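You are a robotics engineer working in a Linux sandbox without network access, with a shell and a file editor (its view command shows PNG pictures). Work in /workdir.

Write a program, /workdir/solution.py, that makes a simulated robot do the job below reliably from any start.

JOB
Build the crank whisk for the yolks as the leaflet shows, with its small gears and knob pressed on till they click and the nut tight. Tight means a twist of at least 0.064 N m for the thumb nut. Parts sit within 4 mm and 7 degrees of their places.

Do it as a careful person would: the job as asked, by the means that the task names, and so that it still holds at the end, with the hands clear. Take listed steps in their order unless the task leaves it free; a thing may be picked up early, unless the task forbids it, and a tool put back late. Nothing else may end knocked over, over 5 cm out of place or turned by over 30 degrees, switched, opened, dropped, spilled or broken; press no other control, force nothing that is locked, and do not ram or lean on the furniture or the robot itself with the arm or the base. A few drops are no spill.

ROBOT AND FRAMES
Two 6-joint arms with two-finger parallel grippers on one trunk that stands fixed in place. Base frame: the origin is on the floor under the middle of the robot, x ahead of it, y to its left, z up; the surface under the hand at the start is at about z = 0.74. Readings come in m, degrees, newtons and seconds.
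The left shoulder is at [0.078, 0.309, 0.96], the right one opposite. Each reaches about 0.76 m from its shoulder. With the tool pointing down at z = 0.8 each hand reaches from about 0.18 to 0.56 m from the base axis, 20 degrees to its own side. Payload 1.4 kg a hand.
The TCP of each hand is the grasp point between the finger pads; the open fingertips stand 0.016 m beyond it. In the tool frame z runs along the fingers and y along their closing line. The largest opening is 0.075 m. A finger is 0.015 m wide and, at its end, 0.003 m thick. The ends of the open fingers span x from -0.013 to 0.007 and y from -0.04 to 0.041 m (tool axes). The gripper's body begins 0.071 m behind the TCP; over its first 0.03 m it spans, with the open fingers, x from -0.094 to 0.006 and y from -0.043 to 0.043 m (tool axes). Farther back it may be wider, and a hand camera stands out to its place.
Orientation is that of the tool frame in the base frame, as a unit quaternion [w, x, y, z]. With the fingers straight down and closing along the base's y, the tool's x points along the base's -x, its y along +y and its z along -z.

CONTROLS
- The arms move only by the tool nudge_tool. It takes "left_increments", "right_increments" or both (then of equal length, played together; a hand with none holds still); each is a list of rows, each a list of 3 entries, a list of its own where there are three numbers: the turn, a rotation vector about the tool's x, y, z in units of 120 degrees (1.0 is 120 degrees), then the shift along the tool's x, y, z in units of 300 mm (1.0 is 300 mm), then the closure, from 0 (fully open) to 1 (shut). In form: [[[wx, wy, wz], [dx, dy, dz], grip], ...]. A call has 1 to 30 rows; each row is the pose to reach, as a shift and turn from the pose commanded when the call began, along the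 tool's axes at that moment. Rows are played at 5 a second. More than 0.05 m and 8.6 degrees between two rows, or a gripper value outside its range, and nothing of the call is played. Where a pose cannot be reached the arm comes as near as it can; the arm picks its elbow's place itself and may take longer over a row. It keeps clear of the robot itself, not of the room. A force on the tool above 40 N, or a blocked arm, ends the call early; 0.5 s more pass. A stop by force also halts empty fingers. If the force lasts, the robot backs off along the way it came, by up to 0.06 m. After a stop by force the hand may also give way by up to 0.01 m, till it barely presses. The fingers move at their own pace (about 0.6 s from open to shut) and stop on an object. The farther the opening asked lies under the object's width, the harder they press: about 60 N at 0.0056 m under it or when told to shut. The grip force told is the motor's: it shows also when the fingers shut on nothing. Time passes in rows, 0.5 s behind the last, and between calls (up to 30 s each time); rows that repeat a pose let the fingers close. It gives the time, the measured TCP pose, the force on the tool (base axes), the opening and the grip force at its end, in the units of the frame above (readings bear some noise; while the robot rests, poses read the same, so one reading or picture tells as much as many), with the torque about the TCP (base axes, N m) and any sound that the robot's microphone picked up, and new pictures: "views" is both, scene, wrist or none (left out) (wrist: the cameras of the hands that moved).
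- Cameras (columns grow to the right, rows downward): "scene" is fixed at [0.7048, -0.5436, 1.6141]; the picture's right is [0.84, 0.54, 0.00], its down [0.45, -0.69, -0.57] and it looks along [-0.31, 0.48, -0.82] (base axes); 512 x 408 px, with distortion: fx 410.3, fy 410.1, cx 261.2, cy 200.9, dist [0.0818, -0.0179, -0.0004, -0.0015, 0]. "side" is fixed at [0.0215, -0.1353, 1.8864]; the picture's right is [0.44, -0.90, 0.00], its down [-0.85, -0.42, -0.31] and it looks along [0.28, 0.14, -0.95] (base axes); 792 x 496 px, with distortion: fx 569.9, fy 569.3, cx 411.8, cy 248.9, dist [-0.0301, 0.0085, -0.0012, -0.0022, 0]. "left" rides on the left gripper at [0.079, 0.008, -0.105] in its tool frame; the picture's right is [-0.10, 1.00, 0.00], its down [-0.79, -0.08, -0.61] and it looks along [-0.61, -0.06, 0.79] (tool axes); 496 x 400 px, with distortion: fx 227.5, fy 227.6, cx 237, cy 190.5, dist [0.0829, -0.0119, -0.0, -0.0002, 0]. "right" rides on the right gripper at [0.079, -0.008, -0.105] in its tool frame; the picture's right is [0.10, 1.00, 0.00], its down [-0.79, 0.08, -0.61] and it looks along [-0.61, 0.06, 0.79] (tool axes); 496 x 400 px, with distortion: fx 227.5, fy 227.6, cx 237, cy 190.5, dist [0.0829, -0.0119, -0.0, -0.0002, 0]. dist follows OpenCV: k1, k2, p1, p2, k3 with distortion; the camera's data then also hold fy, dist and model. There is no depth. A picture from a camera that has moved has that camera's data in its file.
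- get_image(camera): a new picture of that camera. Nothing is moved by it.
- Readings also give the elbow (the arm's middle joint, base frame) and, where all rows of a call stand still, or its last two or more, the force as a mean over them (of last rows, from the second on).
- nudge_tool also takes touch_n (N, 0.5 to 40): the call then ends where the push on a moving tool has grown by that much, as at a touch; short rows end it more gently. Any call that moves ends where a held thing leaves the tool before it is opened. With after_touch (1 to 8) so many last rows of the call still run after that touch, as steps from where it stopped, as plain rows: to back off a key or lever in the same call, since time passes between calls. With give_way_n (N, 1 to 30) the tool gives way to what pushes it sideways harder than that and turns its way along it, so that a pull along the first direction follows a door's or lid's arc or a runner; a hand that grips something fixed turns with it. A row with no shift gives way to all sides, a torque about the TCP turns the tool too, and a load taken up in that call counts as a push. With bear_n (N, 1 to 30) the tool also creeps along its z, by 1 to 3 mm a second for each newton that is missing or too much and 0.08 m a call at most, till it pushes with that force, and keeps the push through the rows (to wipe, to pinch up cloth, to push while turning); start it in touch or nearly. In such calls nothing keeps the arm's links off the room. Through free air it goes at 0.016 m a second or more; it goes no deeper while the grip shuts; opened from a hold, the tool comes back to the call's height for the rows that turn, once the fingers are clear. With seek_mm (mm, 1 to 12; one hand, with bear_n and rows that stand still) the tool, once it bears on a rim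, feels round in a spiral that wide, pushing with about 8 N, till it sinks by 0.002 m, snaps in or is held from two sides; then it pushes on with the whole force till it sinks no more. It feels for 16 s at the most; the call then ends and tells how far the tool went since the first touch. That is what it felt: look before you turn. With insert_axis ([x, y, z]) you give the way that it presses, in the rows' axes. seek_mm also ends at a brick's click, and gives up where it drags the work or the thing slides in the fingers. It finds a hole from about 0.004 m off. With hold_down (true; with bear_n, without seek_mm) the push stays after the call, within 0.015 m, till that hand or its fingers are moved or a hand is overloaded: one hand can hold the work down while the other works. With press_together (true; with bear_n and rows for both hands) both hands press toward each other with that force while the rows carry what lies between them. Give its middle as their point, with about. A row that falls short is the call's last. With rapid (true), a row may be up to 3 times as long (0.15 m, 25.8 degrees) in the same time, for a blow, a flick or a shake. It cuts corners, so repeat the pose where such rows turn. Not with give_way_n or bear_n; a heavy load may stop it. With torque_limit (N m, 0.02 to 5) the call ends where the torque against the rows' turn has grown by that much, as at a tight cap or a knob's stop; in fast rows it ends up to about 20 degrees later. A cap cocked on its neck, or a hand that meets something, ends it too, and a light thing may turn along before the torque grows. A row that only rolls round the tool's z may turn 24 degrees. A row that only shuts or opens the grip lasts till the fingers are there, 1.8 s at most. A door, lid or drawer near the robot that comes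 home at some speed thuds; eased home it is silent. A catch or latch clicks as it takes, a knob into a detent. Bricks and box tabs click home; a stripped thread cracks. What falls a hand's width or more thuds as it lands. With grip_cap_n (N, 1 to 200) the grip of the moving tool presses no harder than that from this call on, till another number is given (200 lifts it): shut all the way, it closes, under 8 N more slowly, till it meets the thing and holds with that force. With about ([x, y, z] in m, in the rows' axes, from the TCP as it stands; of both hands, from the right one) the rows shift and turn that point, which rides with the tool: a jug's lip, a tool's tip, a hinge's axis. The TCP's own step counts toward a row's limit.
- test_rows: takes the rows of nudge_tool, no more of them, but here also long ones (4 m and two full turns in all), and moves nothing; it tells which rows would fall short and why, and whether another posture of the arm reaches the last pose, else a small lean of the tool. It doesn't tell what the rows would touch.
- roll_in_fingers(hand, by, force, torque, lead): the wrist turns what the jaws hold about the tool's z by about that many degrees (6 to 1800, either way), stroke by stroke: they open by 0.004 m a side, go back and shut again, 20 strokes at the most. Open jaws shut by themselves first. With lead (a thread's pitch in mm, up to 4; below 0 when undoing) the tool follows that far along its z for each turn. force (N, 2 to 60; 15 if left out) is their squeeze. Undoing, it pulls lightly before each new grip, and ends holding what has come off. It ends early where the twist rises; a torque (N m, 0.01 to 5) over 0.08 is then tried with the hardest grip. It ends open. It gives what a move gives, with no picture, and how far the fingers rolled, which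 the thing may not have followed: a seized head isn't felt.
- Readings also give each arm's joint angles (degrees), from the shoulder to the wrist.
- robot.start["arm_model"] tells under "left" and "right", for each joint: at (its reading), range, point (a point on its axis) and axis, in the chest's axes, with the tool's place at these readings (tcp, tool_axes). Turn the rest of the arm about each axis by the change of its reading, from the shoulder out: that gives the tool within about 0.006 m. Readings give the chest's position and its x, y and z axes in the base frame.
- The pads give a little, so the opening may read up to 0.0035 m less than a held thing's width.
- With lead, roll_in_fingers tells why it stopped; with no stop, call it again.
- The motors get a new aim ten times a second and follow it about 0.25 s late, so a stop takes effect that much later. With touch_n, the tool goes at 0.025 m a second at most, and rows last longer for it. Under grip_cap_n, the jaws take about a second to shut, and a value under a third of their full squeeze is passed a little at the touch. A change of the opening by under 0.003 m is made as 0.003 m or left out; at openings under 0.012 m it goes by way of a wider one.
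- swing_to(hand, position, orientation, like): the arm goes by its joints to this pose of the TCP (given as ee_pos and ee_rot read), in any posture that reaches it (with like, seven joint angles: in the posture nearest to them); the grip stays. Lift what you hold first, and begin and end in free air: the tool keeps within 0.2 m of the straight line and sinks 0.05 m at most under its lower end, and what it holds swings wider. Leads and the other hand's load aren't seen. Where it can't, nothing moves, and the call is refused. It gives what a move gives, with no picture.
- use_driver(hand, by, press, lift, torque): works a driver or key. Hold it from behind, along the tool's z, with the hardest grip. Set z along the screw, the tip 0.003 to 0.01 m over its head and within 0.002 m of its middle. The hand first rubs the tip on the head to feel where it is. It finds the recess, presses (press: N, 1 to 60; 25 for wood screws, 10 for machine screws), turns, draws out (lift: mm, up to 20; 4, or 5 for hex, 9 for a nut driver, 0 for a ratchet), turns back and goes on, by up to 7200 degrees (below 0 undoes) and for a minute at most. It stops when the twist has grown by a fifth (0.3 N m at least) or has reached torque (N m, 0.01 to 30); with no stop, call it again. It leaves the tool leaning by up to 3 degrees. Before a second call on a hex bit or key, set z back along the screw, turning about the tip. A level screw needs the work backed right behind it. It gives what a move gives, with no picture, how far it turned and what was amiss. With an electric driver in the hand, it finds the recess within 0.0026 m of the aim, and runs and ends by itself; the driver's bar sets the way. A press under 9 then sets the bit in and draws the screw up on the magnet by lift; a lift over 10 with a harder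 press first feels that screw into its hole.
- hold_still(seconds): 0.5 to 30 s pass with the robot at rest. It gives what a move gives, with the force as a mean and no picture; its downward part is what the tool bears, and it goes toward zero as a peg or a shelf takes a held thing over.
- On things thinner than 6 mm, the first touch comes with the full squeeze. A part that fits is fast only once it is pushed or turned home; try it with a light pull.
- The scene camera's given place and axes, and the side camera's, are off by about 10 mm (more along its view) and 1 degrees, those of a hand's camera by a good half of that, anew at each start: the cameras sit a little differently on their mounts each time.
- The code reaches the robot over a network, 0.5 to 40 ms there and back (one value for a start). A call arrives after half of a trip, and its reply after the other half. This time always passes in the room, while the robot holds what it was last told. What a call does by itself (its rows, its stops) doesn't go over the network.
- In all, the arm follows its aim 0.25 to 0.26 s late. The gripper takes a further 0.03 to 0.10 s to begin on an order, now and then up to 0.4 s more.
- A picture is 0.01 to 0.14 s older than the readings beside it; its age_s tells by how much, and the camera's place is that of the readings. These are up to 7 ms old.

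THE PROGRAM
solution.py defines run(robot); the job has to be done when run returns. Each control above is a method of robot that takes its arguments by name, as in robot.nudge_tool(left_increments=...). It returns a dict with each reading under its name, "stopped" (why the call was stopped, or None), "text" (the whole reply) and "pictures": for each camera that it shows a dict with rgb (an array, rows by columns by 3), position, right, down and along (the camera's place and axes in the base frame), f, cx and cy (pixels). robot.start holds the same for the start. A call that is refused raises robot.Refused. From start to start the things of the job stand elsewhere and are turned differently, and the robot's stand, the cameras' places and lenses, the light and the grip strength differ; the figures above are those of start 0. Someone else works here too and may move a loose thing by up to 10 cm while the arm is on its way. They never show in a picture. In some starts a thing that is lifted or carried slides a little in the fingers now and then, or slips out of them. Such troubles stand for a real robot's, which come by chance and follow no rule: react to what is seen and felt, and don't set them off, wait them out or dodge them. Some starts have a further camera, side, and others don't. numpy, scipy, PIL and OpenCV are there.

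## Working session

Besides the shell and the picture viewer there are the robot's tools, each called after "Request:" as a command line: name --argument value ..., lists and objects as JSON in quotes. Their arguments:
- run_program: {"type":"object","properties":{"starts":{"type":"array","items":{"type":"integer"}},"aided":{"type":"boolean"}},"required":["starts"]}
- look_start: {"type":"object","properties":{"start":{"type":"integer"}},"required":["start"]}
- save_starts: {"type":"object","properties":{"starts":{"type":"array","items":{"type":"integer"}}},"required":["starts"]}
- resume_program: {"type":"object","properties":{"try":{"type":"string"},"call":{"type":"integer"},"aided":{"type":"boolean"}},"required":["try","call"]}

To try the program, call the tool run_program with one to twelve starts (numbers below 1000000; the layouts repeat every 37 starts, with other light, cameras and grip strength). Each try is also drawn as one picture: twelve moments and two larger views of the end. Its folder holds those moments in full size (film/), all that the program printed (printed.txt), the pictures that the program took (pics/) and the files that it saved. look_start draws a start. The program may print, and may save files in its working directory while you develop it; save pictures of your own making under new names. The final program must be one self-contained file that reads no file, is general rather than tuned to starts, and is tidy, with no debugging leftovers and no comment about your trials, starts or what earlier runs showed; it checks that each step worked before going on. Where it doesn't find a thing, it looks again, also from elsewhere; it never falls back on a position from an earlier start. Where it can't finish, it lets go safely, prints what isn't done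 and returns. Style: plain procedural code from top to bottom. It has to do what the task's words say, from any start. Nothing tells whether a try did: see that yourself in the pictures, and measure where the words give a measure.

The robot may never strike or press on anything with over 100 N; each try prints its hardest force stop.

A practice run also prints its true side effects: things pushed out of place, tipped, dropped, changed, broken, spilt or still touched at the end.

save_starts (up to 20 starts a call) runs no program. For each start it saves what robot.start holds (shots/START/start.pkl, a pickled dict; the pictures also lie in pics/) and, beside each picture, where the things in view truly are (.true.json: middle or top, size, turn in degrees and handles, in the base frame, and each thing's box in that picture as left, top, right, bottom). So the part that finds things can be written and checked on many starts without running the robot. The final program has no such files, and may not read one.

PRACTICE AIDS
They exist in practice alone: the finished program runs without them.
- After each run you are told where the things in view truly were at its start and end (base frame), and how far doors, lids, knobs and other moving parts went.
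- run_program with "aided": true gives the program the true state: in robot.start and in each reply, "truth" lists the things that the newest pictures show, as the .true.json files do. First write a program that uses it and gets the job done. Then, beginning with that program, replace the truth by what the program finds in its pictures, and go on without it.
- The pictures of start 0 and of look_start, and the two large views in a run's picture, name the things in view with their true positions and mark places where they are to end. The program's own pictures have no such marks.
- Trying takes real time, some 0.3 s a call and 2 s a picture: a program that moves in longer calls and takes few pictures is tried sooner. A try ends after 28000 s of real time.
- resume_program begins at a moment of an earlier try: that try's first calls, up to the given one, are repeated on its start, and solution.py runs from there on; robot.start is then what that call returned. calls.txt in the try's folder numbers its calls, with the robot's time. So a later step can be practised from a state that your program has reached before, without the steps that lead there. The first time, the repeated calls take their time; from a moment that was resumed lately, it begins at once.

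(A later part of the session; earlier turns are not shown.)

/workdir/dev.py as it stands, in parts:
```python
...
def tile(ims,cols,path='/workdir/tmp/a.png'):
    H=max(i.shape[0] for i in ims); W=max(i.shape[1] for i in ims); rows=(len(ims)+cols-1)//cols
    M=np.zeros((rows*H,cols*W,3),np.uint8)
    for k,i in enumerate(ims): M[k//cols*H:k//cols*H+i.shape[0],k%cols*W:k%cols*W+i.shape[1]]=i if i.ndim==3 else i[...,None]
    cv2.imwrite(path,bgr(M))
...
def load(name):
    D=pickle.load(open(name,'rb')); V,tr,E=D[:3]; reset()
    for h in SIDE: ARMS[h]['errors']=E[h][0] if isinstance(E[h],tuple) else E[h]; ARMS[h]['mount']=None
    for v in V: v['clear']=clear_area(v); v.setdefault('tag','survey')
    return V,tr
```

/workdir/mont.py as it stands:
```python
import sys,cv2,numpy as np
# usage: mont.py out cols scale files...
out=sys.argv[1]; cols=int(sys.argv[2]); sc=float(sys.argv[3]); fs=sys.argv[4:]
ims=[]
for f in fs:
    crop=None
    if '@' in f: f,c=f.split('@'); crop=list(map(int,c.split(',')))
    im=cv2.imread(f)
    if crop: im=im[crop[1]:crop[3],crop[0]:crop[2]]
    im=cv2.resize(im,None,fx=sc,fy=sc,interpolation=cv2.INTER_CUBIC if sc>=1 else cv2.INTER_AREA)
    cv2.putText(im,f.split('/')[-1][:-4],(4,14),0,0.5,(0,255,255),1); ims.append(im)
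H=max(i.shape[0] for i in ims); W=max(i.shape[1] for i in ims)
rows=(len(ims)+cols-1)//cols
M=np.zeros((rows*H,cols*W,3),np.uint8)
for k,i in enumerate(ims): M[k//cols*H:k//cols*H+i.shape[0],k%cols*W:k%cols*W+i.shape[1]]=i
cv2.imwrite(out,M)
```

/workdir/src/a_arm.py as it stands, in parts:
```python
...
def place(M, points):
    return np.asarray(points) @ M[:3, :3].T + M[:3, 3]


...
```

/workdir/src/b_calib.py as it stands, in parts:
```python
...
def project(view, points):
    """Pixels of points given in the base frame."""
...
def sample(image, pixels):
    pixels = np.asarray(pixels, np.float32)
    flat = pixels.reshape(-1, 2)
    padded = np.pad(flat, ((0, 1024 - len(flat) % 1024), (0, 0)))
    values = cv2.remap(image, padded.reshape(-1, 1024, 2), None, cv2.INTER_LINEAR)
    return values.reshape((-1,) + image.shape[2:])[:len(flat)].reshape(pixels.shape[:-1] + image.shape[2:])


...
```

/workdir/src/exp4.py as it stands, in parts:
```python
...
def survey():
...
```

```bash
cd /workdir; cat src/f_find.py src/exp4.py dev.py ev.py build.sh
```

```text
MAP_STEP = 0.002


def table_colour(view):
    """The bare table's colour in a picture, as logarithms."""
    if "white" not in view:
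        grid = shift_grid(0.5, 0.01, [TABLE]) + view["camera"][:3, 3] * (1, 1, 0)
        pixels = project(view, grid)
        seen = (sample(view["clear"], pixels) > 0.99) & ((grid - view["camera"][:3, 3]) @ view["camera"][:3, 2] > 0.05)
        colour = np.log(sample(view["rgb"], pixels[seen]) + 8.0)
        tint = colour - colour.mean(-1, keepdims=True)
        bare = (np.abs(tint).max(-1) < 0.2) & (np.abs(tint[:, 1]) < 0.06) & (colour.mean(-1) > np.log(60))
        usual = ARMS[view["hand"]].get("white", np.log([140.0] * 3))
        view["white"] = ARMS[view["hand"]]["white"] = np.median(colour[bare], 0) if bare.sum() > 150 else usual
    return view["white"]


def shades(view, pixels):
    """Redness, blueness and lightness at pixels, all against the table's."""
    c = np.log(sample(view["rgb"], pixels) + 8.0) - table_colour(view)
    return np.stack([c[..., 0] - c[..., 1], c[..., 2] - c[..., 1], c.mean(-1)], -1)


def table_map(views, low, high, z=TABLE + 0.01):
    """Pictures blended on a level: the cells' places, their shades, and how rich they are in sharp edges."""
    xs, ys = (np.arange(a, b, MAP_STEP) for a, b in zip(low, high))
    grid = np.stack(np.broadcast_arrays(xs[:, None], ys[None], z), -1)
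    total, weights = np.zeros(grid.shape[:2] + (4,)), np.full(grid.shape[:2], 1e-6)
    for view in views:
        d = grid - view["camera"][:3, 3]
        length = np.linalg.norm(d, axis=-1)
        near = (length < 0.55) & (d @ view["camera"][:3, 2] > 0.5 * length)
        if near.any():
            pixels = project(view, grid[near])
            weight = (sample(view["clear"], pixels) > 0.99) * (d[near][:, 2] / length[near] ** 3) ** 2
            sharp = cv2.GaussianBlur(np.linalg.norm(edge_field(view), axis=-1) ** 3, (0, 0), 1)
            total[near] += np.c_[shades(view, pixels), sample(sharp, pixels)] * weight[:, None]
            weights[near] += weight
    total /= weights[..., None]
    return dict(grid=grid, shades=total[..., :3].astype(np.float32), sharp=total[..., 3].astype(np.float32),
                seen=weights > 1)


def likeness(chart, shade, tolerance):
    return np.exp(-(((chart["shades"] - shade) * (1, 1, 0.4)) ** 2).sum(-1) / tolerance ** 2).astype(np.float32) * chart["seen"]


def on_table(points, margin=0.0):
    front, right, left = WORLD["table"]
    x, y = points[..., 0], points[..., 1]
    return (x > front + margin) & (y > right + margin) & (y < left - margin)


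def find_table(chart):
    """The table's front edge and its two sides; the wall stands at the left one."""
    x, y = chart["grid"][:, 0, 0], chart["grid"][0, :, 1]
    grey = (np.abs(chart["shades"][..., :2]).max(-1) < 0.09) & (chart["shades"][..., 2] > -0.4)
    front = x[np.argmax(gaussian_filter1d(grey[:, (y > -0.3) & (y < 0.5)].mean(1), 1) > 0.45)]
    band = (x > front + 0.02) & (x < front + 0.35)
    across = y[(grey & chart["seen"])[band].sum(0) > 0.4 * chart["seen"][band].sum(0) + 3]
    WORLD["table"] = front, across[0], across[-1]


def best_place(chart, merit, weights, yaws):
    """The place and turn at which a pattern of weights gathers most of a map."""
    axis = np.arange(-115, 116) * MAP_STEP
    offsets = np.stack(np.broadcast_arrays(axis[:, None], axis[None]), -1)
    best = (-np.inf,)
    for yaw in yaws:
        pattern = weights(*np.moveaxis(offsets @ yaw_turn(yaw)[:2, :2], -1, 0)).astype(np.float32)
        gain = cv2.filter2D(merit, -1, pattern / np.abs(pattern).sum(), borderType=cv2.BORDER_CONSTANT)
        best = max(best, (gain.max(), yaw, gain.argmax()))
    return best[0], frame(yaw_turn(best[1]), np.r_[chart["grid"].reshape(-1, 3)[best[2], :2], TABLE])


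def views_of(views, point, count=5, farthest=0.45):
    """The nearest pictures that show a point."""
    around = point + shift_grid(0.015, 0.015)
    ranked = []
    for k, view in enumerate(views):
        d = point - view["camera"][:3, 3]
        shown = sample(view["clear"], project(view, around)).mean()
        if shown > 0.5 and 0.5 * np.linalg.norm(d) < d @ view["camera"][:3, 2] and np.linalg.norm(d) < farthest:
            ranked.append((np.linalg.norm(d) / shown, k))
    return [views[k] for _, k in sorted(ranked)[:count]]


def find_furniture(chart, views):
    """The two boards and the leaflet."""
    table = on_table(chart["grid"])
    for kind, shade in zip(BOARDS, ((-0.2, -0.12, -0.04), (0.33, -0.15, -0.4))):
        half = SHAPES[kind][0]["outline"].max(0)
        share, pose = best_place(chart, likeness(chart, shade, 0.13) * table,
                                 lambda u, v: (np.abs(u) < half[0]) & (np.abs(v) < half[1]), range(0, 180, 2))
        if share > 0.15:
            near = views_of(views, pose[:3, 3], 8)
            fits = [fit_pose(SHAPES[kind], pose @ frame(yaw_turn(yaw)), near, [8, 8, 0.01, 0.01, 0.01, 3], reaches=(8, 5, 3, 2))
                    for yaw in (0, 180)]
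            WORLD["things"].append(dict(kind=kind, pose=max(fits, key=lambda M: support(SHAPES[kind], M, near))))
    share, pose = best_place(chart, likeness(chart, (0.05, -0.14, 0.05), 0.08) * table,
                             lambda u, v: (np.abs(u) < 0.21) * (np.abs(v) < 0.025) * np.sign(v), np.arange(-115, -64, 1.5))
    if share > 0.05:
        WORLD["things"].append(dict(kind="leaflet", pose=pose @ frame(turn([np.radians(72), 0, 0]))))


def level_at(points):
    """The height of the table or of a board under points."""
    levels = np.full(points.shape[:-1], TABLE)
    for thing in WORLD["things"]:
        if thing["kind"] in BOARDS:
            flat = place(inverse(thing["pose"]), points)[..., :2]
            levels[(np.abs(flat) < SHAPES[thing["kind"]][0]["outline"].max(0)).all(-1)] = TABLE + 0.01
    return levels


def spot_of(kind, pose):
    return place(pose, np.array(KINDS[kind]["spot"]) / 1000)


def set_down(kind, R, spot):
    """The pose of a part so turned, with its middle over spot, that just touches what is under it."""
    pose = frame(R, spot - R @ KINDS[kind]["spot"] / 1000)
    points = place(pose, SKINS[kind][::3])
    return shifted(pose, UP * (level_at(points) - points[:, 2]).max())


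def spins(kind):
    return [yaw_turn(spin) for spin in np.arange(0, KINDS[kind]["repeat"] - 0.1, KINDS[kind]["yaw_step"])]


def covers_near(point, but=None):
    """The shapes that may hide something at a point."""
    return [(SHAPES[t["kind"]], t["pose"]) for t in WORLD["things"] if t is not but and t["kind"] != "leaflet"
            and np.linalg.norm(t["pose"][:2, 3] - point[:2]) < (0.25 if t["kind"] in BOARDS else 0.13)]


def polish(kind, pose, views, covers):
    """Fit a loose part closely, given that it lies on something. Returns its support and pose."""
    solids = SHAPES[kind]
    pose = fit_pose(solids, pose, views, [3, 3, 3, 6, 6, 6], covers)
    even = np.ptp(level_at(place(pose, SKINS[kind]))) == 0
    tilt = angle_between(pose[:3, 2], UP)
    lean = min((rest - tilt for rest in KINDS[kind]["rests"]), key=abs)
    lying = abs(lean) < (14 if even else 3)
    R = turn(unit(np.cross(UP, pose[:3, 2]) + 1e-9) * np.radians(lean * lying)) @ pose[:3, :3]
    spot = spot_of(kind, pose)
    rise = spot_of(kind, set_down(kind, R, spot))[2] - spot[2]
    sight = unit(views[0]["camera"][:3, 3] - spot)
    if even or abs(rise) > 0.002:
        pose = set_down(kind, R, spot + sight * rise / max(sight[2], 0.5))
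    sway = (0.1 if abs(R[2, 2]) > 0.99 else 2) if lying else 4
    pose = fit_pose(solids, pose, views, [3, 3, 0.1 if even else 0.7, sway, sway, 6], covers, (3, 2, 1.5))
    return support(solids, pose, views, covers), pose


def locate(kind, views, spot, reach, rests, covers):
    """The best pose of a part whose middle is within reach of spot. Returns its support and pose."""
    solids, best = SHAPES[kind], (-1.0, None)
    uneven = np.ptp(level_at(spot + shift_grid(np.ptp(SKINS[kind], axis=0).max() / 2 + reach, 0.005))) > 0
    lean = (4 if kind in ("bowl", "lid", "cover") else 11) if uneven else 2
    for tilt in rests:
        tipped = turn([0, np.radians(tilt), 0])
        turns = [yaw_turn(yaw) @ tipped for yaw in range(0, 360, 8 if kind == "beater" else 20)]
        poses = [set_down(kind, R, spot) for R in (turns if tilt % 180 else tipped @ spins(kind))]
        ranked = search_pose(solids, poses, views[:4], shift_grid(reach, 0.0025, (0, -0.004, -0.008) if uneven else (0,)), 1.5)
        for _, pose in ranked[:3]:
            for _ in range(1 + uneven):
                pose = hunt_pose(solids, pose, views, [2, 2, 2 if uneven else 0.5, lean, lean, 4], covers, spot_of(kind, pose))
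                if KINDS[kind]["repeat"] < 360:
                    pose = search_pose(solids, pose @ frame(spins(kind)), views, shift_grid(0.001, 0.001), 0.0)[0][1]
            best = max(best, polish(kind, pose, views, covers), key=lambda entry: entry[0])
    return best


def footprint(thing, grid):
    """The outline of a thing in the cells of a map."""
    points = place(thing["pose"], thing.get("skin", SKINS[thing["kind"]])[::5])
    return cv2.convexHull(np.round((points[:, 1::-1] - grid[0, 0, 1::-1]) / MAP_STEP).astype(np.int32))


def patches(chart, kind):
    """Places in a map that look like a kind of part and hold no known thing, likeliest first."""
    spec, grid = KINDS[kind], chart["grid"]
    steel = spec["shade"] is None
    merit = chart["sharp"].copy() if steel else likeness(chart, spec["shade"], 0.13 + 0.19 * np.linalg.norm(spec["shade"][:2]))
    if kind == "cover":
        radii = np.hypot(*np.mgrid[-9:10, -9:10]) * MAP_STEP
        ring, hole = (cv2.filter2D(chart["shades"][..., 2], -1, mask / mask.sum())
                      for mask in ((radii > 0.012) & (radii < 0.017), radii < 0.009))
        merit = np.clip(np.minimum(ring + 0.1, ring - hole), 0, 1) * 2
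    taken = np.zeros(merit.shape, np.uint8)
    for thing in WORLD["things"]:
        outline = footprint(thing, grid)
        if thing["kind"] not in BOARDS:
            cv2.fillConvexPoly(taken, outline, 1)
        if steel:
            cv2.polylines(taken, [outline], True, 1, 4)
    merit *= (taken == 0) & on_table(grid, 0.006)
    merit = cv2.GaussianBlur(merit, (0, 0), spec["size"] / 1000 / MAP_STEP)
    peaks = (merit == cv2.dilate(merit, np.ones((17, 17)))) & (merit > (0.08 if steel else 0.12))
    return grid[peaks][np.argsort(-merit[peaks])]


def shade_of(kind, pose, views):
    """The middle shade of a part's outer faces in pictures."""
    solids = [solid for solid in SHAPES[kind] if not solid["clear"]]
    points = place(pose, surface(solids, 0.004))
    seen = []
    for view in views:
        pixels = project(view, points)
        seen.append(shades(view, pixels)[sample(view["clear"], pixels) > 0.99])
    return np.median(np.concatenate(seen + [np.zeros((1, 3))]), 0)


def overlap(a, b):
    """The share of one thing's surface that lies at or in another."""
    near = cKDTree(place(b["pose"], SKINS[b["kind"]])).query(place(a["pose"], SKINS[a["kind"]][::3]), distance_upper_bound=0.004)
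    return np.isfinite(near[0]).mean()


def find_parts(wanted, views, low, high):
    """Look in an area for the wanted kinds of parts, and add what is found to the known things."""
    wanted, found, charts = list(wanted), [], {}
    for kinds in [[kind] for kind in KINDS if KINDS[kind]["shade"]] + [[kind for kind in KINDS if not KINDS[kind]["shade"]]]:
        kinds = [kind for kind in kinds if kind in wanted]
        if not kinds:
            continue
        z = TABLE + (0.038 if kinds == ["cover"] else 0.014)
        chart = charts[z] = charts.get(z) or table_map(views, low, high, z)
        count, fits = sum(map(wanted.count, kinds)), []
        for spot in patches(chart, kinds[0])[:2 * count + 2]:
            near = views_of(views, spot)
            for kind in kinds if len(near) > 1 else ():
                reach = 0.01 if KINDS[kind]["size"] < 7 or kind == "cover" else 0.025
                score, pose = locate(kind, near, spot, reach, KINDS[kind]["rests"], covers_near(spot))
                usual = KINDS[kind]["shade"] or (0, 0, 0)
                off = np.linalg.norm((shade_of(kind, pose, near) - usual) * (1, 1, 0.3 * bool(KINDS[kind]["shade"])))
                fits.append(dict(kind=kind, pose=pose, score=score, off=off, merit=score / (1 + (off / (0.25 + 0.5 * np.linalg.norm(usual[:2]))) ** 4)))
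        WORLD.setdefault("fits", {})[kinds[0]] = [(f["kind"][0]+'%.2f/%.2f'%(f["score"], f["off"])) for f in fits]
        for fit in sorted(fits, key=lambda entry: -entry["merit"]):
            if fit["kind"] in wanted and fit["merit"] > 0.1 and all(overlap(fit, thing) < 0.12 for thing in found):
                wanted.remove(fit["kind"]), found.append(fit), WORLD["things"].append(fit)
    return found

import pickle
SURVEY = np.radians([[49, 12, 14, -31, -39, 71], [40, 28, -13, -20, -27, 62], [32, 25, -16, -26, -1, 50], [30, 23, 10, -18, 27, -53], [19, 48, -28, -23, 34, -72], [23, 38, -34, -18, 6, -79], [-9, -30, 39, -30, -11, -89], [-48, 39, -22, -31, 35, -60], [-35, 44, -38, -14, -1, -66], [-30, 38, -16, -19, 31, -76], [-25, 41, -20, -16, 30, -65], [-6, 32, -27, -26, 0, 11], [-17, 17, 10, -21, -31, 74], [-48, 14, 6, -18, 7, 89]])
PARK=np.radians([45,-15,15,-20,0,45])
def mirrored(hand,q):
    s=SIDE[hand]; return q*(s,1,1,1,s,s)
def survey():
    V=[]
    for h in ('right','left'):
        swing(OTHER[h],mirrored(OTHER[h],PARK))
        for k,q in enumerate(SURVEY):
            r=swing(h,mirrored(h,q),grip=float(k%2),rest=2); V.append(look(h))
            if r['stopped']: print('stop',h,k,r['stopped'])
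    swing('left',PARK,grip=0.)
    a=calibrate(V); m=[fit_mount(h,V) for h in SIDE]; b=calibrate(V); print('cal',round(b,2))
    return V
def slim(V): return [{k:x for k,x in v.items() if k not in('features','matches','clear','fields')} for v in V]
def run(robot):
    begin(robot); V=survey(); tr=robot.start['truth']; L=[]
    for c in ('scene',):
        for t in robot.get_image(camera=c)['truth']:
            if not any(u['name']==t['name'] and np.linalg.norm(np.subtract(u['centre'],t['centre']))<.01 for u in tr): tr.append(t)
    pickle.dump((slim(V),tr,{h:(ARMS[h]['errors'],ARMS[h]['mount']) for h in SIDE}),open('survey.pkl','wb'))
    h='left'; arm=ARMS[h]; rng=np.random.default_rng(int(1e4*abs(tr[0]['centre'][0])))
    def note(tag,M):
        r=WORLD['reply']; q0=arm['q'].copy(); L.append(dict(tag=tag,M=M,tool=tool(h),aim=arm['aim'].copy(),q=q0,sag=arm['sag'].copy(),F=r['left_force'],T=r['left_wrist_torque'],stopped=r['stopped'],text=r['text']))
    for t in range(3):
        while True:
            M=frame(tool_turn(rng.uniform(-70,30),rng.uniform(0,40)),[rng.uniform(.35,.5),rng.uniform(.1,.3),.93])
            if joint_room(h,M)>4: break
        swing(h,joints_for(h,M),grip=1.); note('swing',M)
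        for k in range(3):
            M=shifted(M,np.r_[rng.normal(0,.0015,2),0]); move(h,M); note('side',M)
            M=shifted(M,[0,0,-.012]); move(h,M,.003); note('down',M)
    B=np.array([t for t in tr if t['name']=='beating bowl'][0]['centre'])
    best=(0,)
    for k in range(3000):
        p=np.r_[B[0]+rng.uniform(-.12,.05),B[1]+rng.uniform(-.2,.2),.755]
        d=min([np.linalg.norm(p[:2]-t['centre'][:2])-max(t['size'])/2-(.06 if 'bowl' in t['name'] or 'lid' in t['name'] else 0) for t in tr if 'board' not in t['name'] and 'leaf' not in t['name']])
        for t in tr:
            if 'board' in t['name']:
                u=np.abs(yaw_turn(-t['yaw'])[:2,:2]@(p[:2]-t['centre'][:2]))-np.array(t['size'][:2])/2; d=min(d,u.max()+.01)
        M=frame(tool_turn(heading(p-B),10),p)
        if d>best[0] and min(joint_room(h,M),joint_room(h,shifted(M,[0,0,.14])))>3: best=(d,M)
    if best[0]>.025:
        M=best[1]; swing(h,joints_for(h,shifted(M,[0,0,.14]))); move(h,shifted(M,[0,0,.01]),.02); note('hover',M)
        for z in (4,2,0,-2,-4,-8): 
            G=shifted(M,[0,0,z/1000]); move(h,G,.002,free=z>2); note('touch',G)
        q=arm['q'].copy(); J=jacobian(h,q,tool(h)[:3,3]); K=np.array([80,80,80,40,10,10.])
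        for F in ([0,0,-5],[0,0,-10],[3,0,-10],[0,3,-10],[0,0,-15],[0,0,-20],[0,0,-25],[0,0,-10]):
            d=J[:3].T@F/K; r=play_rows(h,list(np.linspace(arm['aim'],q+d+arm['sag'],6)[1:])+[q+d+arm['sag']]*3,[1]*8); note(('push',F),M)
            if r['stopped']: break
        play_rows(h,list(np.linspace(arm['aim'],q,6)[1:]),[1]*5); move(h,shifted(M,[0,0,.14]))
    pickle.dump(L,open('log.pkl','wb'))
import glob,pickle,time,sys,os
for _f in sorted(glob.glob('/workdir/src/[a-y]_*.py')): exec(compile(open(_f).read(),_f,'exec'))
np.set_printoptions(precision=2,suppress=True,linewidth=170)
def reset():
    for h in SIDE: ARMS[h]=dict(errors=ERROR_MEAN.copy(),held=None)
def bgr(im): return cv2.cvtColor(im,cv2.COLOR_RGB2BGR)
def tile(ims,cols,path='/workdir/tmp/a.png'):
    H=max(i.shape[0] for i in ims); W=max(i.shape[1] for i in ims); rows=(len(ims)+cols-1)//cols
    M=np.zeros((rows*H,cols*W,3),np.uint8)
    for k,i in enumerate(ims): M[k//cols*H:k//cols*H+i.shape[0],k%cols*W:k%cols*W+i.shape[1]]=i if i.ndim==3 else i[...,None]
    cv2.imwrite(path,bgr(M))
def show_err(h):
    e=ARMS[h]['errors']; sc=np.r_[[1000]*3,[57.3]*9,[1000]*3,[57.3]*7,1]; at=0 if h=='left' else 23
    print(h,e*sc); print('  +-',np.sqrt(np.diag(WORLD['doubt']))[at:at+23]*sc)
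def virt(v,P,size,px=300,gamma=.75):
    """upright virtual pinhole view centred on P"""
    eye=v['camera'][:3,3]; d=unit(P-eye); r=unit(np.cross(d,UP)); dn=np.cross(d,r); a=(np.arange(px)-px/2+.5)*size/px
    uv=project(v,P+a[None,:,None]*r+a[:,None,None]*dn).astype(np.float32)
    im=cv2.remap(v['rgb'],uv,None,cv2.INTER_CUBIC); im=(255*(im/255)**gamma).astype(np.uint8)
    def to(Q):
        X=np.asarray(Q)-eye; X=X/(X@d)[...,None]*np.linalg.norm(P-eye); return np.stack([X@r,X@dn],-1)*px/size+px/2-.5
    return im,to
def overlay(v,solids,pose,size,px=300,covers=(),centre=None,label=''):
    P,_=part_edges(solids,pose,v,covers); c=(P.min(0)+P.max(0))/2 if centre is None else centre
    im,to=virt(v,c,size,px)
    for p in to(P): cv2.circle(im,tuple(np.round(p*8).astype(int)),6,(255,0,255),-1,cv2.LINE_AA,3)
    cv2.putText(im,label,(3,12),0,.4,(255,255,0)); return im
def load(name):
    D=pickle.load(open(name,'rb')); V,tr,E=D[:3]; reset()
    for h in SIDE: ARMS[h]['errors']=E[h][0] if isinstance(E[h],tuple) else E[h]; ARMS[h]['mount']=None
    for v in V: v['clear']=clear_area(v); v.setdefault('tag','survey')
    return V,tr
from dev import *
NAME={'beating bowl':'bowl','wire beater':'beater','gear lid':'lid','gear cover':'cover','crank arm':'crank','thumb nut':'nut','crank knob':'knob','beater board':'wooden board','gear board':'green board','whisk leaflet':'leaflet'}
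def centre(t):
    S=SKINS[t['kind']]; return place(t['pose'],(S.min(0)+S.max(0))/2)
def one(f):
    V,tr=load(f); t0=time.time(); m=table_map(V,(.1,-.7),(.95,.95)); WORLD['things']=[]; find_table(m); find_furniture(m,V); out=[]; ims=[]; F={}
    find_parts([k for k in KINDS for _ in range(KINDS[k]['count'])],V,(.1,-.7),(.95,.95)); F={k:' '.join(v) for k,v in WORLD['fits'].items()}
    T=WORLD['things']; b=[t for t in T if t['kind']=='bowl'][0]; off=centre(b)-[t for t in tr if t['name']=='beating bowl'][0]['centre']; seen=set()
    for t in tr:
        k=NAME.get(t['name'],t['name']); c=[u for u in T if u['kind']==k]
        if not c: out.append(k+' MISSING'); continue
        u=min(c,key=lambda u:np.linalg.norm(centre(u)-t['centre'])); e=(centre(u)-t['centre']-off*(1,1,0))*1000; dt=angle_between(u['pose'][:3,2],UP)-t['tilt']
        dy=wrap(heading(u['pose'][:3,0])-t['yaw']) if k in('bowl','lid','cover','crank','wooden board') else 0
        if k=='leaflet': e=e*(0,1,0)
        if np.abs(e[:2]).max()>9 or abs(e[2])>2.5 or (abs(dt)>5 and k!='leaflet') or abs(dy)>4: out.append(f'{k} e={e.round()} dtilt={dt:.0f}({t["tilt"]}) dyaw={dy:.0f} s={u.get("score",0):.2f}')
    pickle.dump((T,WORLD['table']),open(f.replace('survey','things'),'wb'))
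    return f"{f[5:-11]} {time.time()-t0:.0f}s {np.round(WORLD['table'],2)} "+'; '.join(out)+('\n    '+' '.join(f'[{v}]' for k,v in F.items()).replace('0.','.').replace(', ',' ') if '-v' in sys.argv else '')
if __name__=='__main__':
    from multiprocessing import Pool
    cv2.setNumThreads(1)
    fs=[f for p in sys.argv[1:] if p!='-v' for f in sorted(glob.glob(f'runs/{p}/survey.pkl'))]
    with Pool(2) as P:
        for r in P.imap(one,fs): print(r,flush=True)
#!/bin/bash
# build.sh [extra files]: concatenates src/[a-y]_*.py and the extras into solution.py
cd /workdir; cat src/[a-y]_*.py "$@" > solution.py; python3 -m py_compile solution.py && wc -l solution.py
```

View /workdir/start0/pics/000_scene.png

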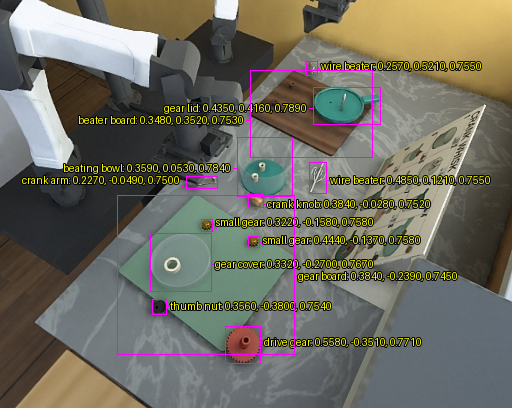

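```bash
cd /workdir; ls start0/pics pics shots/0 shots/0/pics runs/008_start1; python3 -c "
import json;d=json.load(open('shots/0/pics/000_scene.true.json'));
print(type(d))
for t in (d if isinstance(d,list) else d.get('things',d)): print(t)
"
```

```text
pics:

runs/008_start1:
calls.txt
film
film.png
log.pkl
pics
printed.txt
solution.py
survey.pkl
things.pkl

shots/0:
pics
start.pkl

shots/0/pics:
000_left.json
000_left.png
000_left.true.json
000_right.json
000_right.png
000_right.true.json
000_scene.json
000_scene.png
000_scene.true.json
000_side.json
000_side.png
000_side.true.json

start0/pics:
000_left.json
000_left.png
000_right.json
000_right.png
000_scene.json
000_scene.png
000_side.json
000_side.png
<class 'dict'>
{'name': 'beating bowl', 'centre': [0.359, 0.053, 0.784], 'size': [0.141, 0.141, 0.088], 'yaw': -85.0, 'tilt': 0, 'foot_top_z': [0.74, 0.828], 'box': [237, 137, 292, 196]}
{'name': 'wire beater', 'centre': [0.257, 0.521, 0.755], 'size': [0.04, 0.035, 0.098], 'yaw': -172.0, 'tilt': 105, 'foot_top_z': [0.717, 0.792], 'box': [306, 61, 317, 75]}
{'name': 'wire beater', 'centre': [0.485, 0.121, 0.755], 'size': [0.04, 0.035, 0.098], 'yaw': 7.0, 'tilt': 105, 'foot_top_z': [0.726, 0.784], 'box': [309, 162, 326, 193]}
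{'name': 'gear lid', 'centre': [0.435, 0.416, 0.789], 'size': [0.202, 0.149, 0.079], 'yaw': -136.0, 'tilt': 0, 'foot_top_z': [0.75, 0.829], 'handles': [[0.49, 0.468, 0.768]], 'box': [313, 87, 380, 124]}
{'name': 'drive gear', 'centre': [0.558, -0.351, 0.771], 'size': [0.067, 0.067, 0.052], 'yaw': 93.0, 'tilt': 10, 'foot_top_z': [0.739, 0.803], 'box': [225, 326, 260, 363]}
{'name': 'gear cover', 'centre': [0.332, -0.27, 0.767], 'size': [0.135, 0.135, 0.035], 'yaw': 175.0, 'tilt': 0, 'foot_top_z': [0.75, 0.785], 'box': [150, 233, 211, 291]}
{'name': 'crank arm', 'centre': [0.227, -0.049, 0.75], 'size': [0.08, 0.03, 0.02], 'yaw': 41.0, 'tilt': 0, 'foot_top_z': [0.74, 0.76], 'box': [186, 176, 217, 188]}
{'name': 'small gear', 'centre': [0.444, -0.137, 0.758], 'size': [0.023, 0.023, 0.016], 'yaw': -70.0, 'tilt': 0, 'foot_top_z': [0.75, 0.766], 'box': [248, 236, 259, 247]}
{'name': 'small gear', 'centre': [0.322, -0.158, 0.758], 'size': [0.023, 0.023, 0.016], 'yaw': 130.0, 'tilt': 0, 'foot_top_z': [0.75, 0.766], 'box': [201, 219, 212, 231]}
{'name': 'thumb nut', 'centre': [0.356, -0.38, 0.754], 'size': [0.027, 0.027, 0.015], 'yaw': 8.0, 'tilt': 36, 'foot_top_z': [0.738, 0.77], 'box': [152, 299, 166, 314]}
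{'name': 'crank knob', 'centre': [0.384, -0.028, 0.752], 'size': [0.025, 0.025, 0.038], 'yaw': -107.0, 'tilt': 82, 'foot_top_z': [0.732, 0.772], 'box': [248, 194, 263, 207]}
{'name': 'beater board', 'centre': [0.348, 0.352, 0.753], 'size': [0.25, 0.29, 0.026], 'yaw': -94.0, 'tilt': 0, 'foot_top_z': [0.74, 0.766], 'box': [250, 70, 372, 157]}
{'name': 'gear board', 'centre': [0.384, -0.239, 0.745], 'size': [0.27, 0.31, 0.01], 'yaw': -94.0, 'tilt': 0, 'foot_top_z': [0.74, 0.75], 'box': [117, 195, 294, 354]}
```

```bash
cd /workdir; ls -lt tmp | head -40; cat > t.py <<'E'
from dev import *
V,tr=load('runs/008_start12/survey.pkl'); T,tb=pickle.load(open('runs/008_start12/things.pkl','rb'))
L=[t for t in T if t['kind']=='leaflet'][0]; P=place(L['pose'],[0,.14,0])
best=sorted(V,key=lambda v:-sample(v['clear'],project(v,place(L['pose'],[(x,y,0) for x in np.linspace(-.2,.2,9) for y in np.linspace(0,.28,7)]))).mean()/np.linalg.norm(v['camera'][:3,3]-P))
xs=np.linspace(-.21,.21,900); ys=np.linspace(.285,0,610)
G=place(L['pose'],np.stack(np.broadcast_arrays(xs[None],ys[:,None],0.),-1).reshape(-1,3)).reshape(610,900,3)
tile([sample(best[0]['rgb'],project(best[0],G))],1)
E
python3 t.py
```

```text
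total 326836
-rw-r--r-- 1 agent agent   2070158 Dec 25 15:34 a.png
-rw-r--r-- 1 agent agent 108387586 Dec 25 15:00 cal35.pkl
-rw-r--r-- 1 agent agent  97271165 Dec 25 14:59 cal28.pkl
-rw-r--r-- 1 agent agent 102829285 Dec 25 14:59 cal11.pkl
-rw-r--r-- 1 agent agent   2477072 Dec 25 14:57 b.png
-rw-r--r-- 1 agent agent   4223559 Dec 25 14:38 free23.pkl
-rw-r--r-- 1 agent agent   4223559 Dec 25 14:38 free11.pkl
-rw-r--r-- 1 agent agent   4223559 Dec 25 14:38 free0.pkl
-rw-r--r-- 1 agent agent   2850076 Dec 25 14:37 match11.pkl
-rw-r--r-- 1 agent agent   3673189 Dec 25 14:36 match0.pkl
-rw-r--r-- 1 agent agent   2430352 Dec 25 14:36 match23.pkl
```

View /workdir/tmp/a.png

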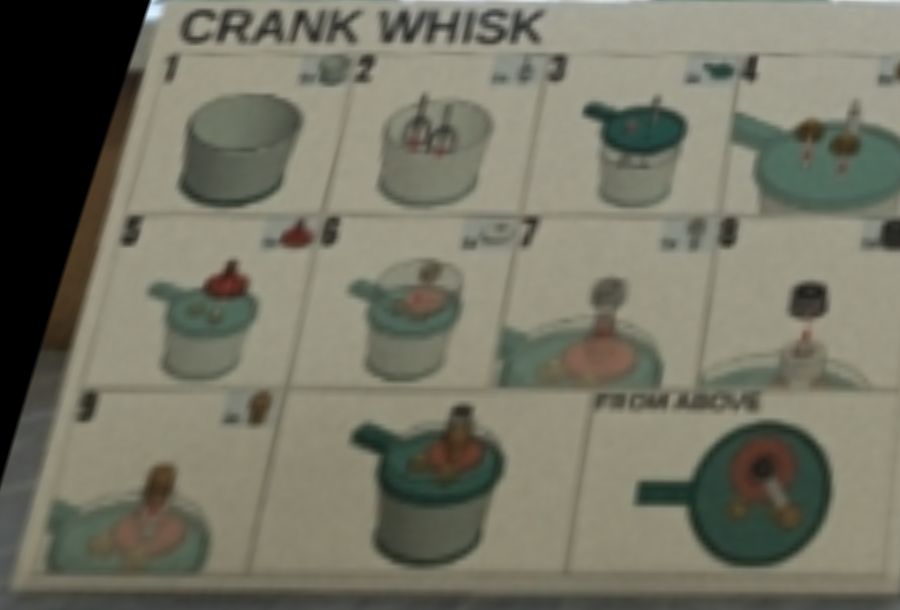

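```bash
cd /workdir; cat > t.py <<'E'
import json,glob,numpy as np,collections
T=collections.defaultdict(list); R=collections.defaultdict(list); B=[]
for s in range(37):
    tr=[]
    for f in glob.glob(f'shots/{s}/pics/*.true.json'):
        d=json.load(open(f))
        for t in d.get('things',d):
            if not any(u['name']==t['name'] and np.linalg.norm(np.subtract(u['centre'],t['centre']))<.005 for u in tr): tr.append(t)
    b=[t for t in tr if t['name']=='beating bowl'][0]['centre']; B.append(b)
    for t in tr:
        T[t['name']].append(t['tilt']); c=t['centre']
        R[t['name']].append((c[0]-b[0],c[1]-b[1],min(np.hypot(c[0]-.06,c[1]-y) for y in(.3,-.3)),max(0,c[0]),c[1]))
for k in T:
    r=np.array(R[k]); print(k,len(T[k]),sorted(collections.Counter(T[k]).items())); print('    ',r.min(0).round(2),r.max(0).round(2))
print(np.array(B)[:,:2].round(2).tolist())
E
python3 t.py; head -5 runs/008_start1/calls.txt | cut -c1-200; grep -c . runs/008_start1/calls.txt; tail -2 runs/009_start0/calls.txt | cut -c1-200; python3 mont.py tmp/a.png 2 1 start0/pics/000_side.png shots/7/pics/000_scene.png
```

```text
beating bowl 37 [(0, 37)]
     [ 0.    0.    0.32  0.36 -0.01] [0.   0.   0.52 0.55 0.25]
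wire beater 74 [(85, 1), (92, 1), (94, 10), (96, 1), (104, 1), (105, 48), (106, 2), (107, 1), (108, 2), (109, 1), (111, 1), (112, 1), (116, 3), (125, 1)]
     [-0.23 -0.11  0.2   0.21 -0.02] [0.21 0.48 0.65 0.7  0.69]
gear lid 37 [(0, 37)]
     [-0.03  0.21  0.38  0.41  0.35] [0.19 0.41 0.69 0.7  0.6 ]
drive gear 37 [(0, 20), (10, 3), (11, 1), (12, 3), (13, 7), (15, 1), (16, 2)]
     [-0.14 -0.5   0.23  0.28 -0.41] [ 0.22 -0.13  0.62  0.68  0.  ]
gear cover 37 [(0, 27), (6, 2), (7, 3), (8, 4), (9, 1)]
     [-0.12 -0.43  0.27  0.33 -0.27] [ 0.18 -0.17  0.67  0.73  0.04]
crank arm 37 [(0, 32), (9, 1), (10, 1), (11, 1), (20, 1), (27, 1)]
     [-0.2  -0.47  0.22  0.23 -0.37] [0.19 0.05 0.65 0.68 0.23]
small gear 74 [(0, 70), (37, 1), (117, 3)]
     [-0.21 -0.47  0.18  0.22 -0.38] [0.19 0.1  0.68 0.7  0.33]
thumb nut 37 [(0, 35), (31, 1), (36, 1)]
     [-0.2  -0.49  0.25  0.25 -0.44] [ 0.2  -0.07  0.62  0.67  0.09]
crank knob 37 [(80, 3), (82, 34)]
     [-0.21 -0.54  0.18  0.21 -0.41] [ 0.18 -0.04  0.66  0.71  0.13]
beater board 29 [(0, 29)]
     [-0.04  0.23  0.29  0.35  0.3 ] [0.06 0.34 0.54 0.59 0.55]
gear board 27 [(0, 27)]
     [-0.05 -0.33  0.33  0.38 -0.27] [ 0.07 -0.24  0.57  0.58 -0.03]
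whisk leaflet 1 [(0, 1)]
     [0.32 0.03 0.69 0.72 0.1 ] [0.32 0.03 0.69 0.72 0.1 ]
[[0.36, 0.05], [0.45, 0.18], [0.38, 0.25], [0.55, 0.13], [0.44, 0.1], [0.48, 0.04], [0.51, 0.21], [0.48, -0.01], [0.5, 0.14], [0.38, 0.15], [0.42, 0.22], [0.44, 0.11], [0.55, 0.14], [0.38, 0.18], [0.46, 0.18], [0.51, 0.22], [0.52, 0.1], [0.36, 0.16], [0.55, 0.25], [0.52, 0.11], [0.45, 0.08], [0.44, 0.15], [0.53, 0.1], [0.39, 0.13], [0.49, 0.08], [0.49, 0.11], [0.53, 0.17], [0.5, 0.23], [0.39, 0.13], [0.52, 0.2], [0.52, 0.16], [0.48, 0.16], [0.5, 0.23], [0.46, 0.09], [0.46, 0.21], [0.4, 0.07], [0.42, 0.2]]
1 4.0 s nudge_tool
2 9.1 s nudge_tool
3 9.1 s get_image
4 11.0 s nudge_tool
5 11.0 s get_image
99
351 9.2 s test_rows
352 9.2 s test_rows
```

View /workdir/tmp/a.png

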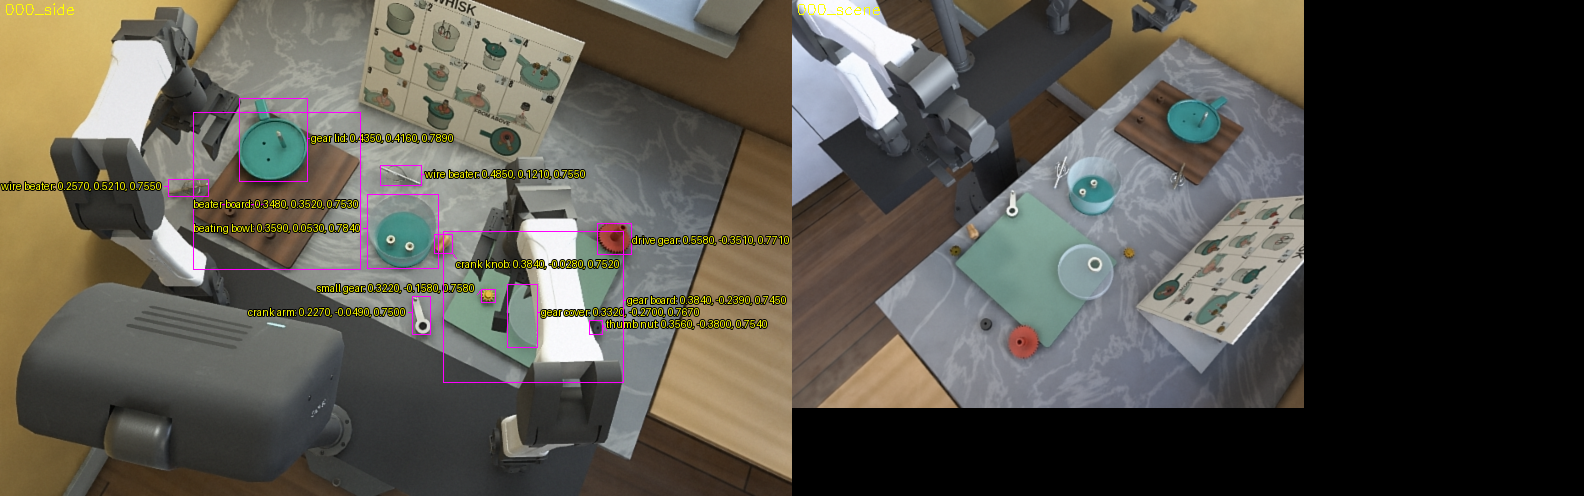

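```bash
cd /workdir; cat src/exp5.py; ls runs/009_start0
```

```text
import pickle
def run(robot):
    begin(robot); rng=np.random.default_rng(int(robot.start['left_ee_pos'][0]*1e5)); L=[]; h='left'
    swing('right',mirrored('right',PARK)); swing('left',PARK)
    while len(L)<350:
        q=rng.uniform(np.radians([-80,-75,-66,-170,-78,-112]),np.radians([75,100,76,-12,78,112])); M=forward(h,q)
        if M[2,2]>.1 or M[2,3]<.745 or M[2,3]>1.2 or M[0,3]<.15 or (place(M,hand_balls(.03)[:,:3])[:,2]-hand_balls(.03)[:,3]).min()<.74: continue
        steps=inverse(forward(h,ARMS[h]['aim']))@forward(h,np.linspace(ARMS[h]['aim'],q,7)[1:])
        rows=[[(np.degrees(turn_vector(D[:3,:3]))/120).tolist(),(D[:3,3]/.3).tolist(),0.] for D in steps]
        try: r=robot.test_rows(left_increments=rows); L.append((q,r['text']))
        except robot.Refused as e: L.append((q,'refused '+str(e)))
    pickle.dump(L,open('log.pkl','wb'))
calls.txt
film
film.png
log.pkl
pics
printed.txt
solution.py
```

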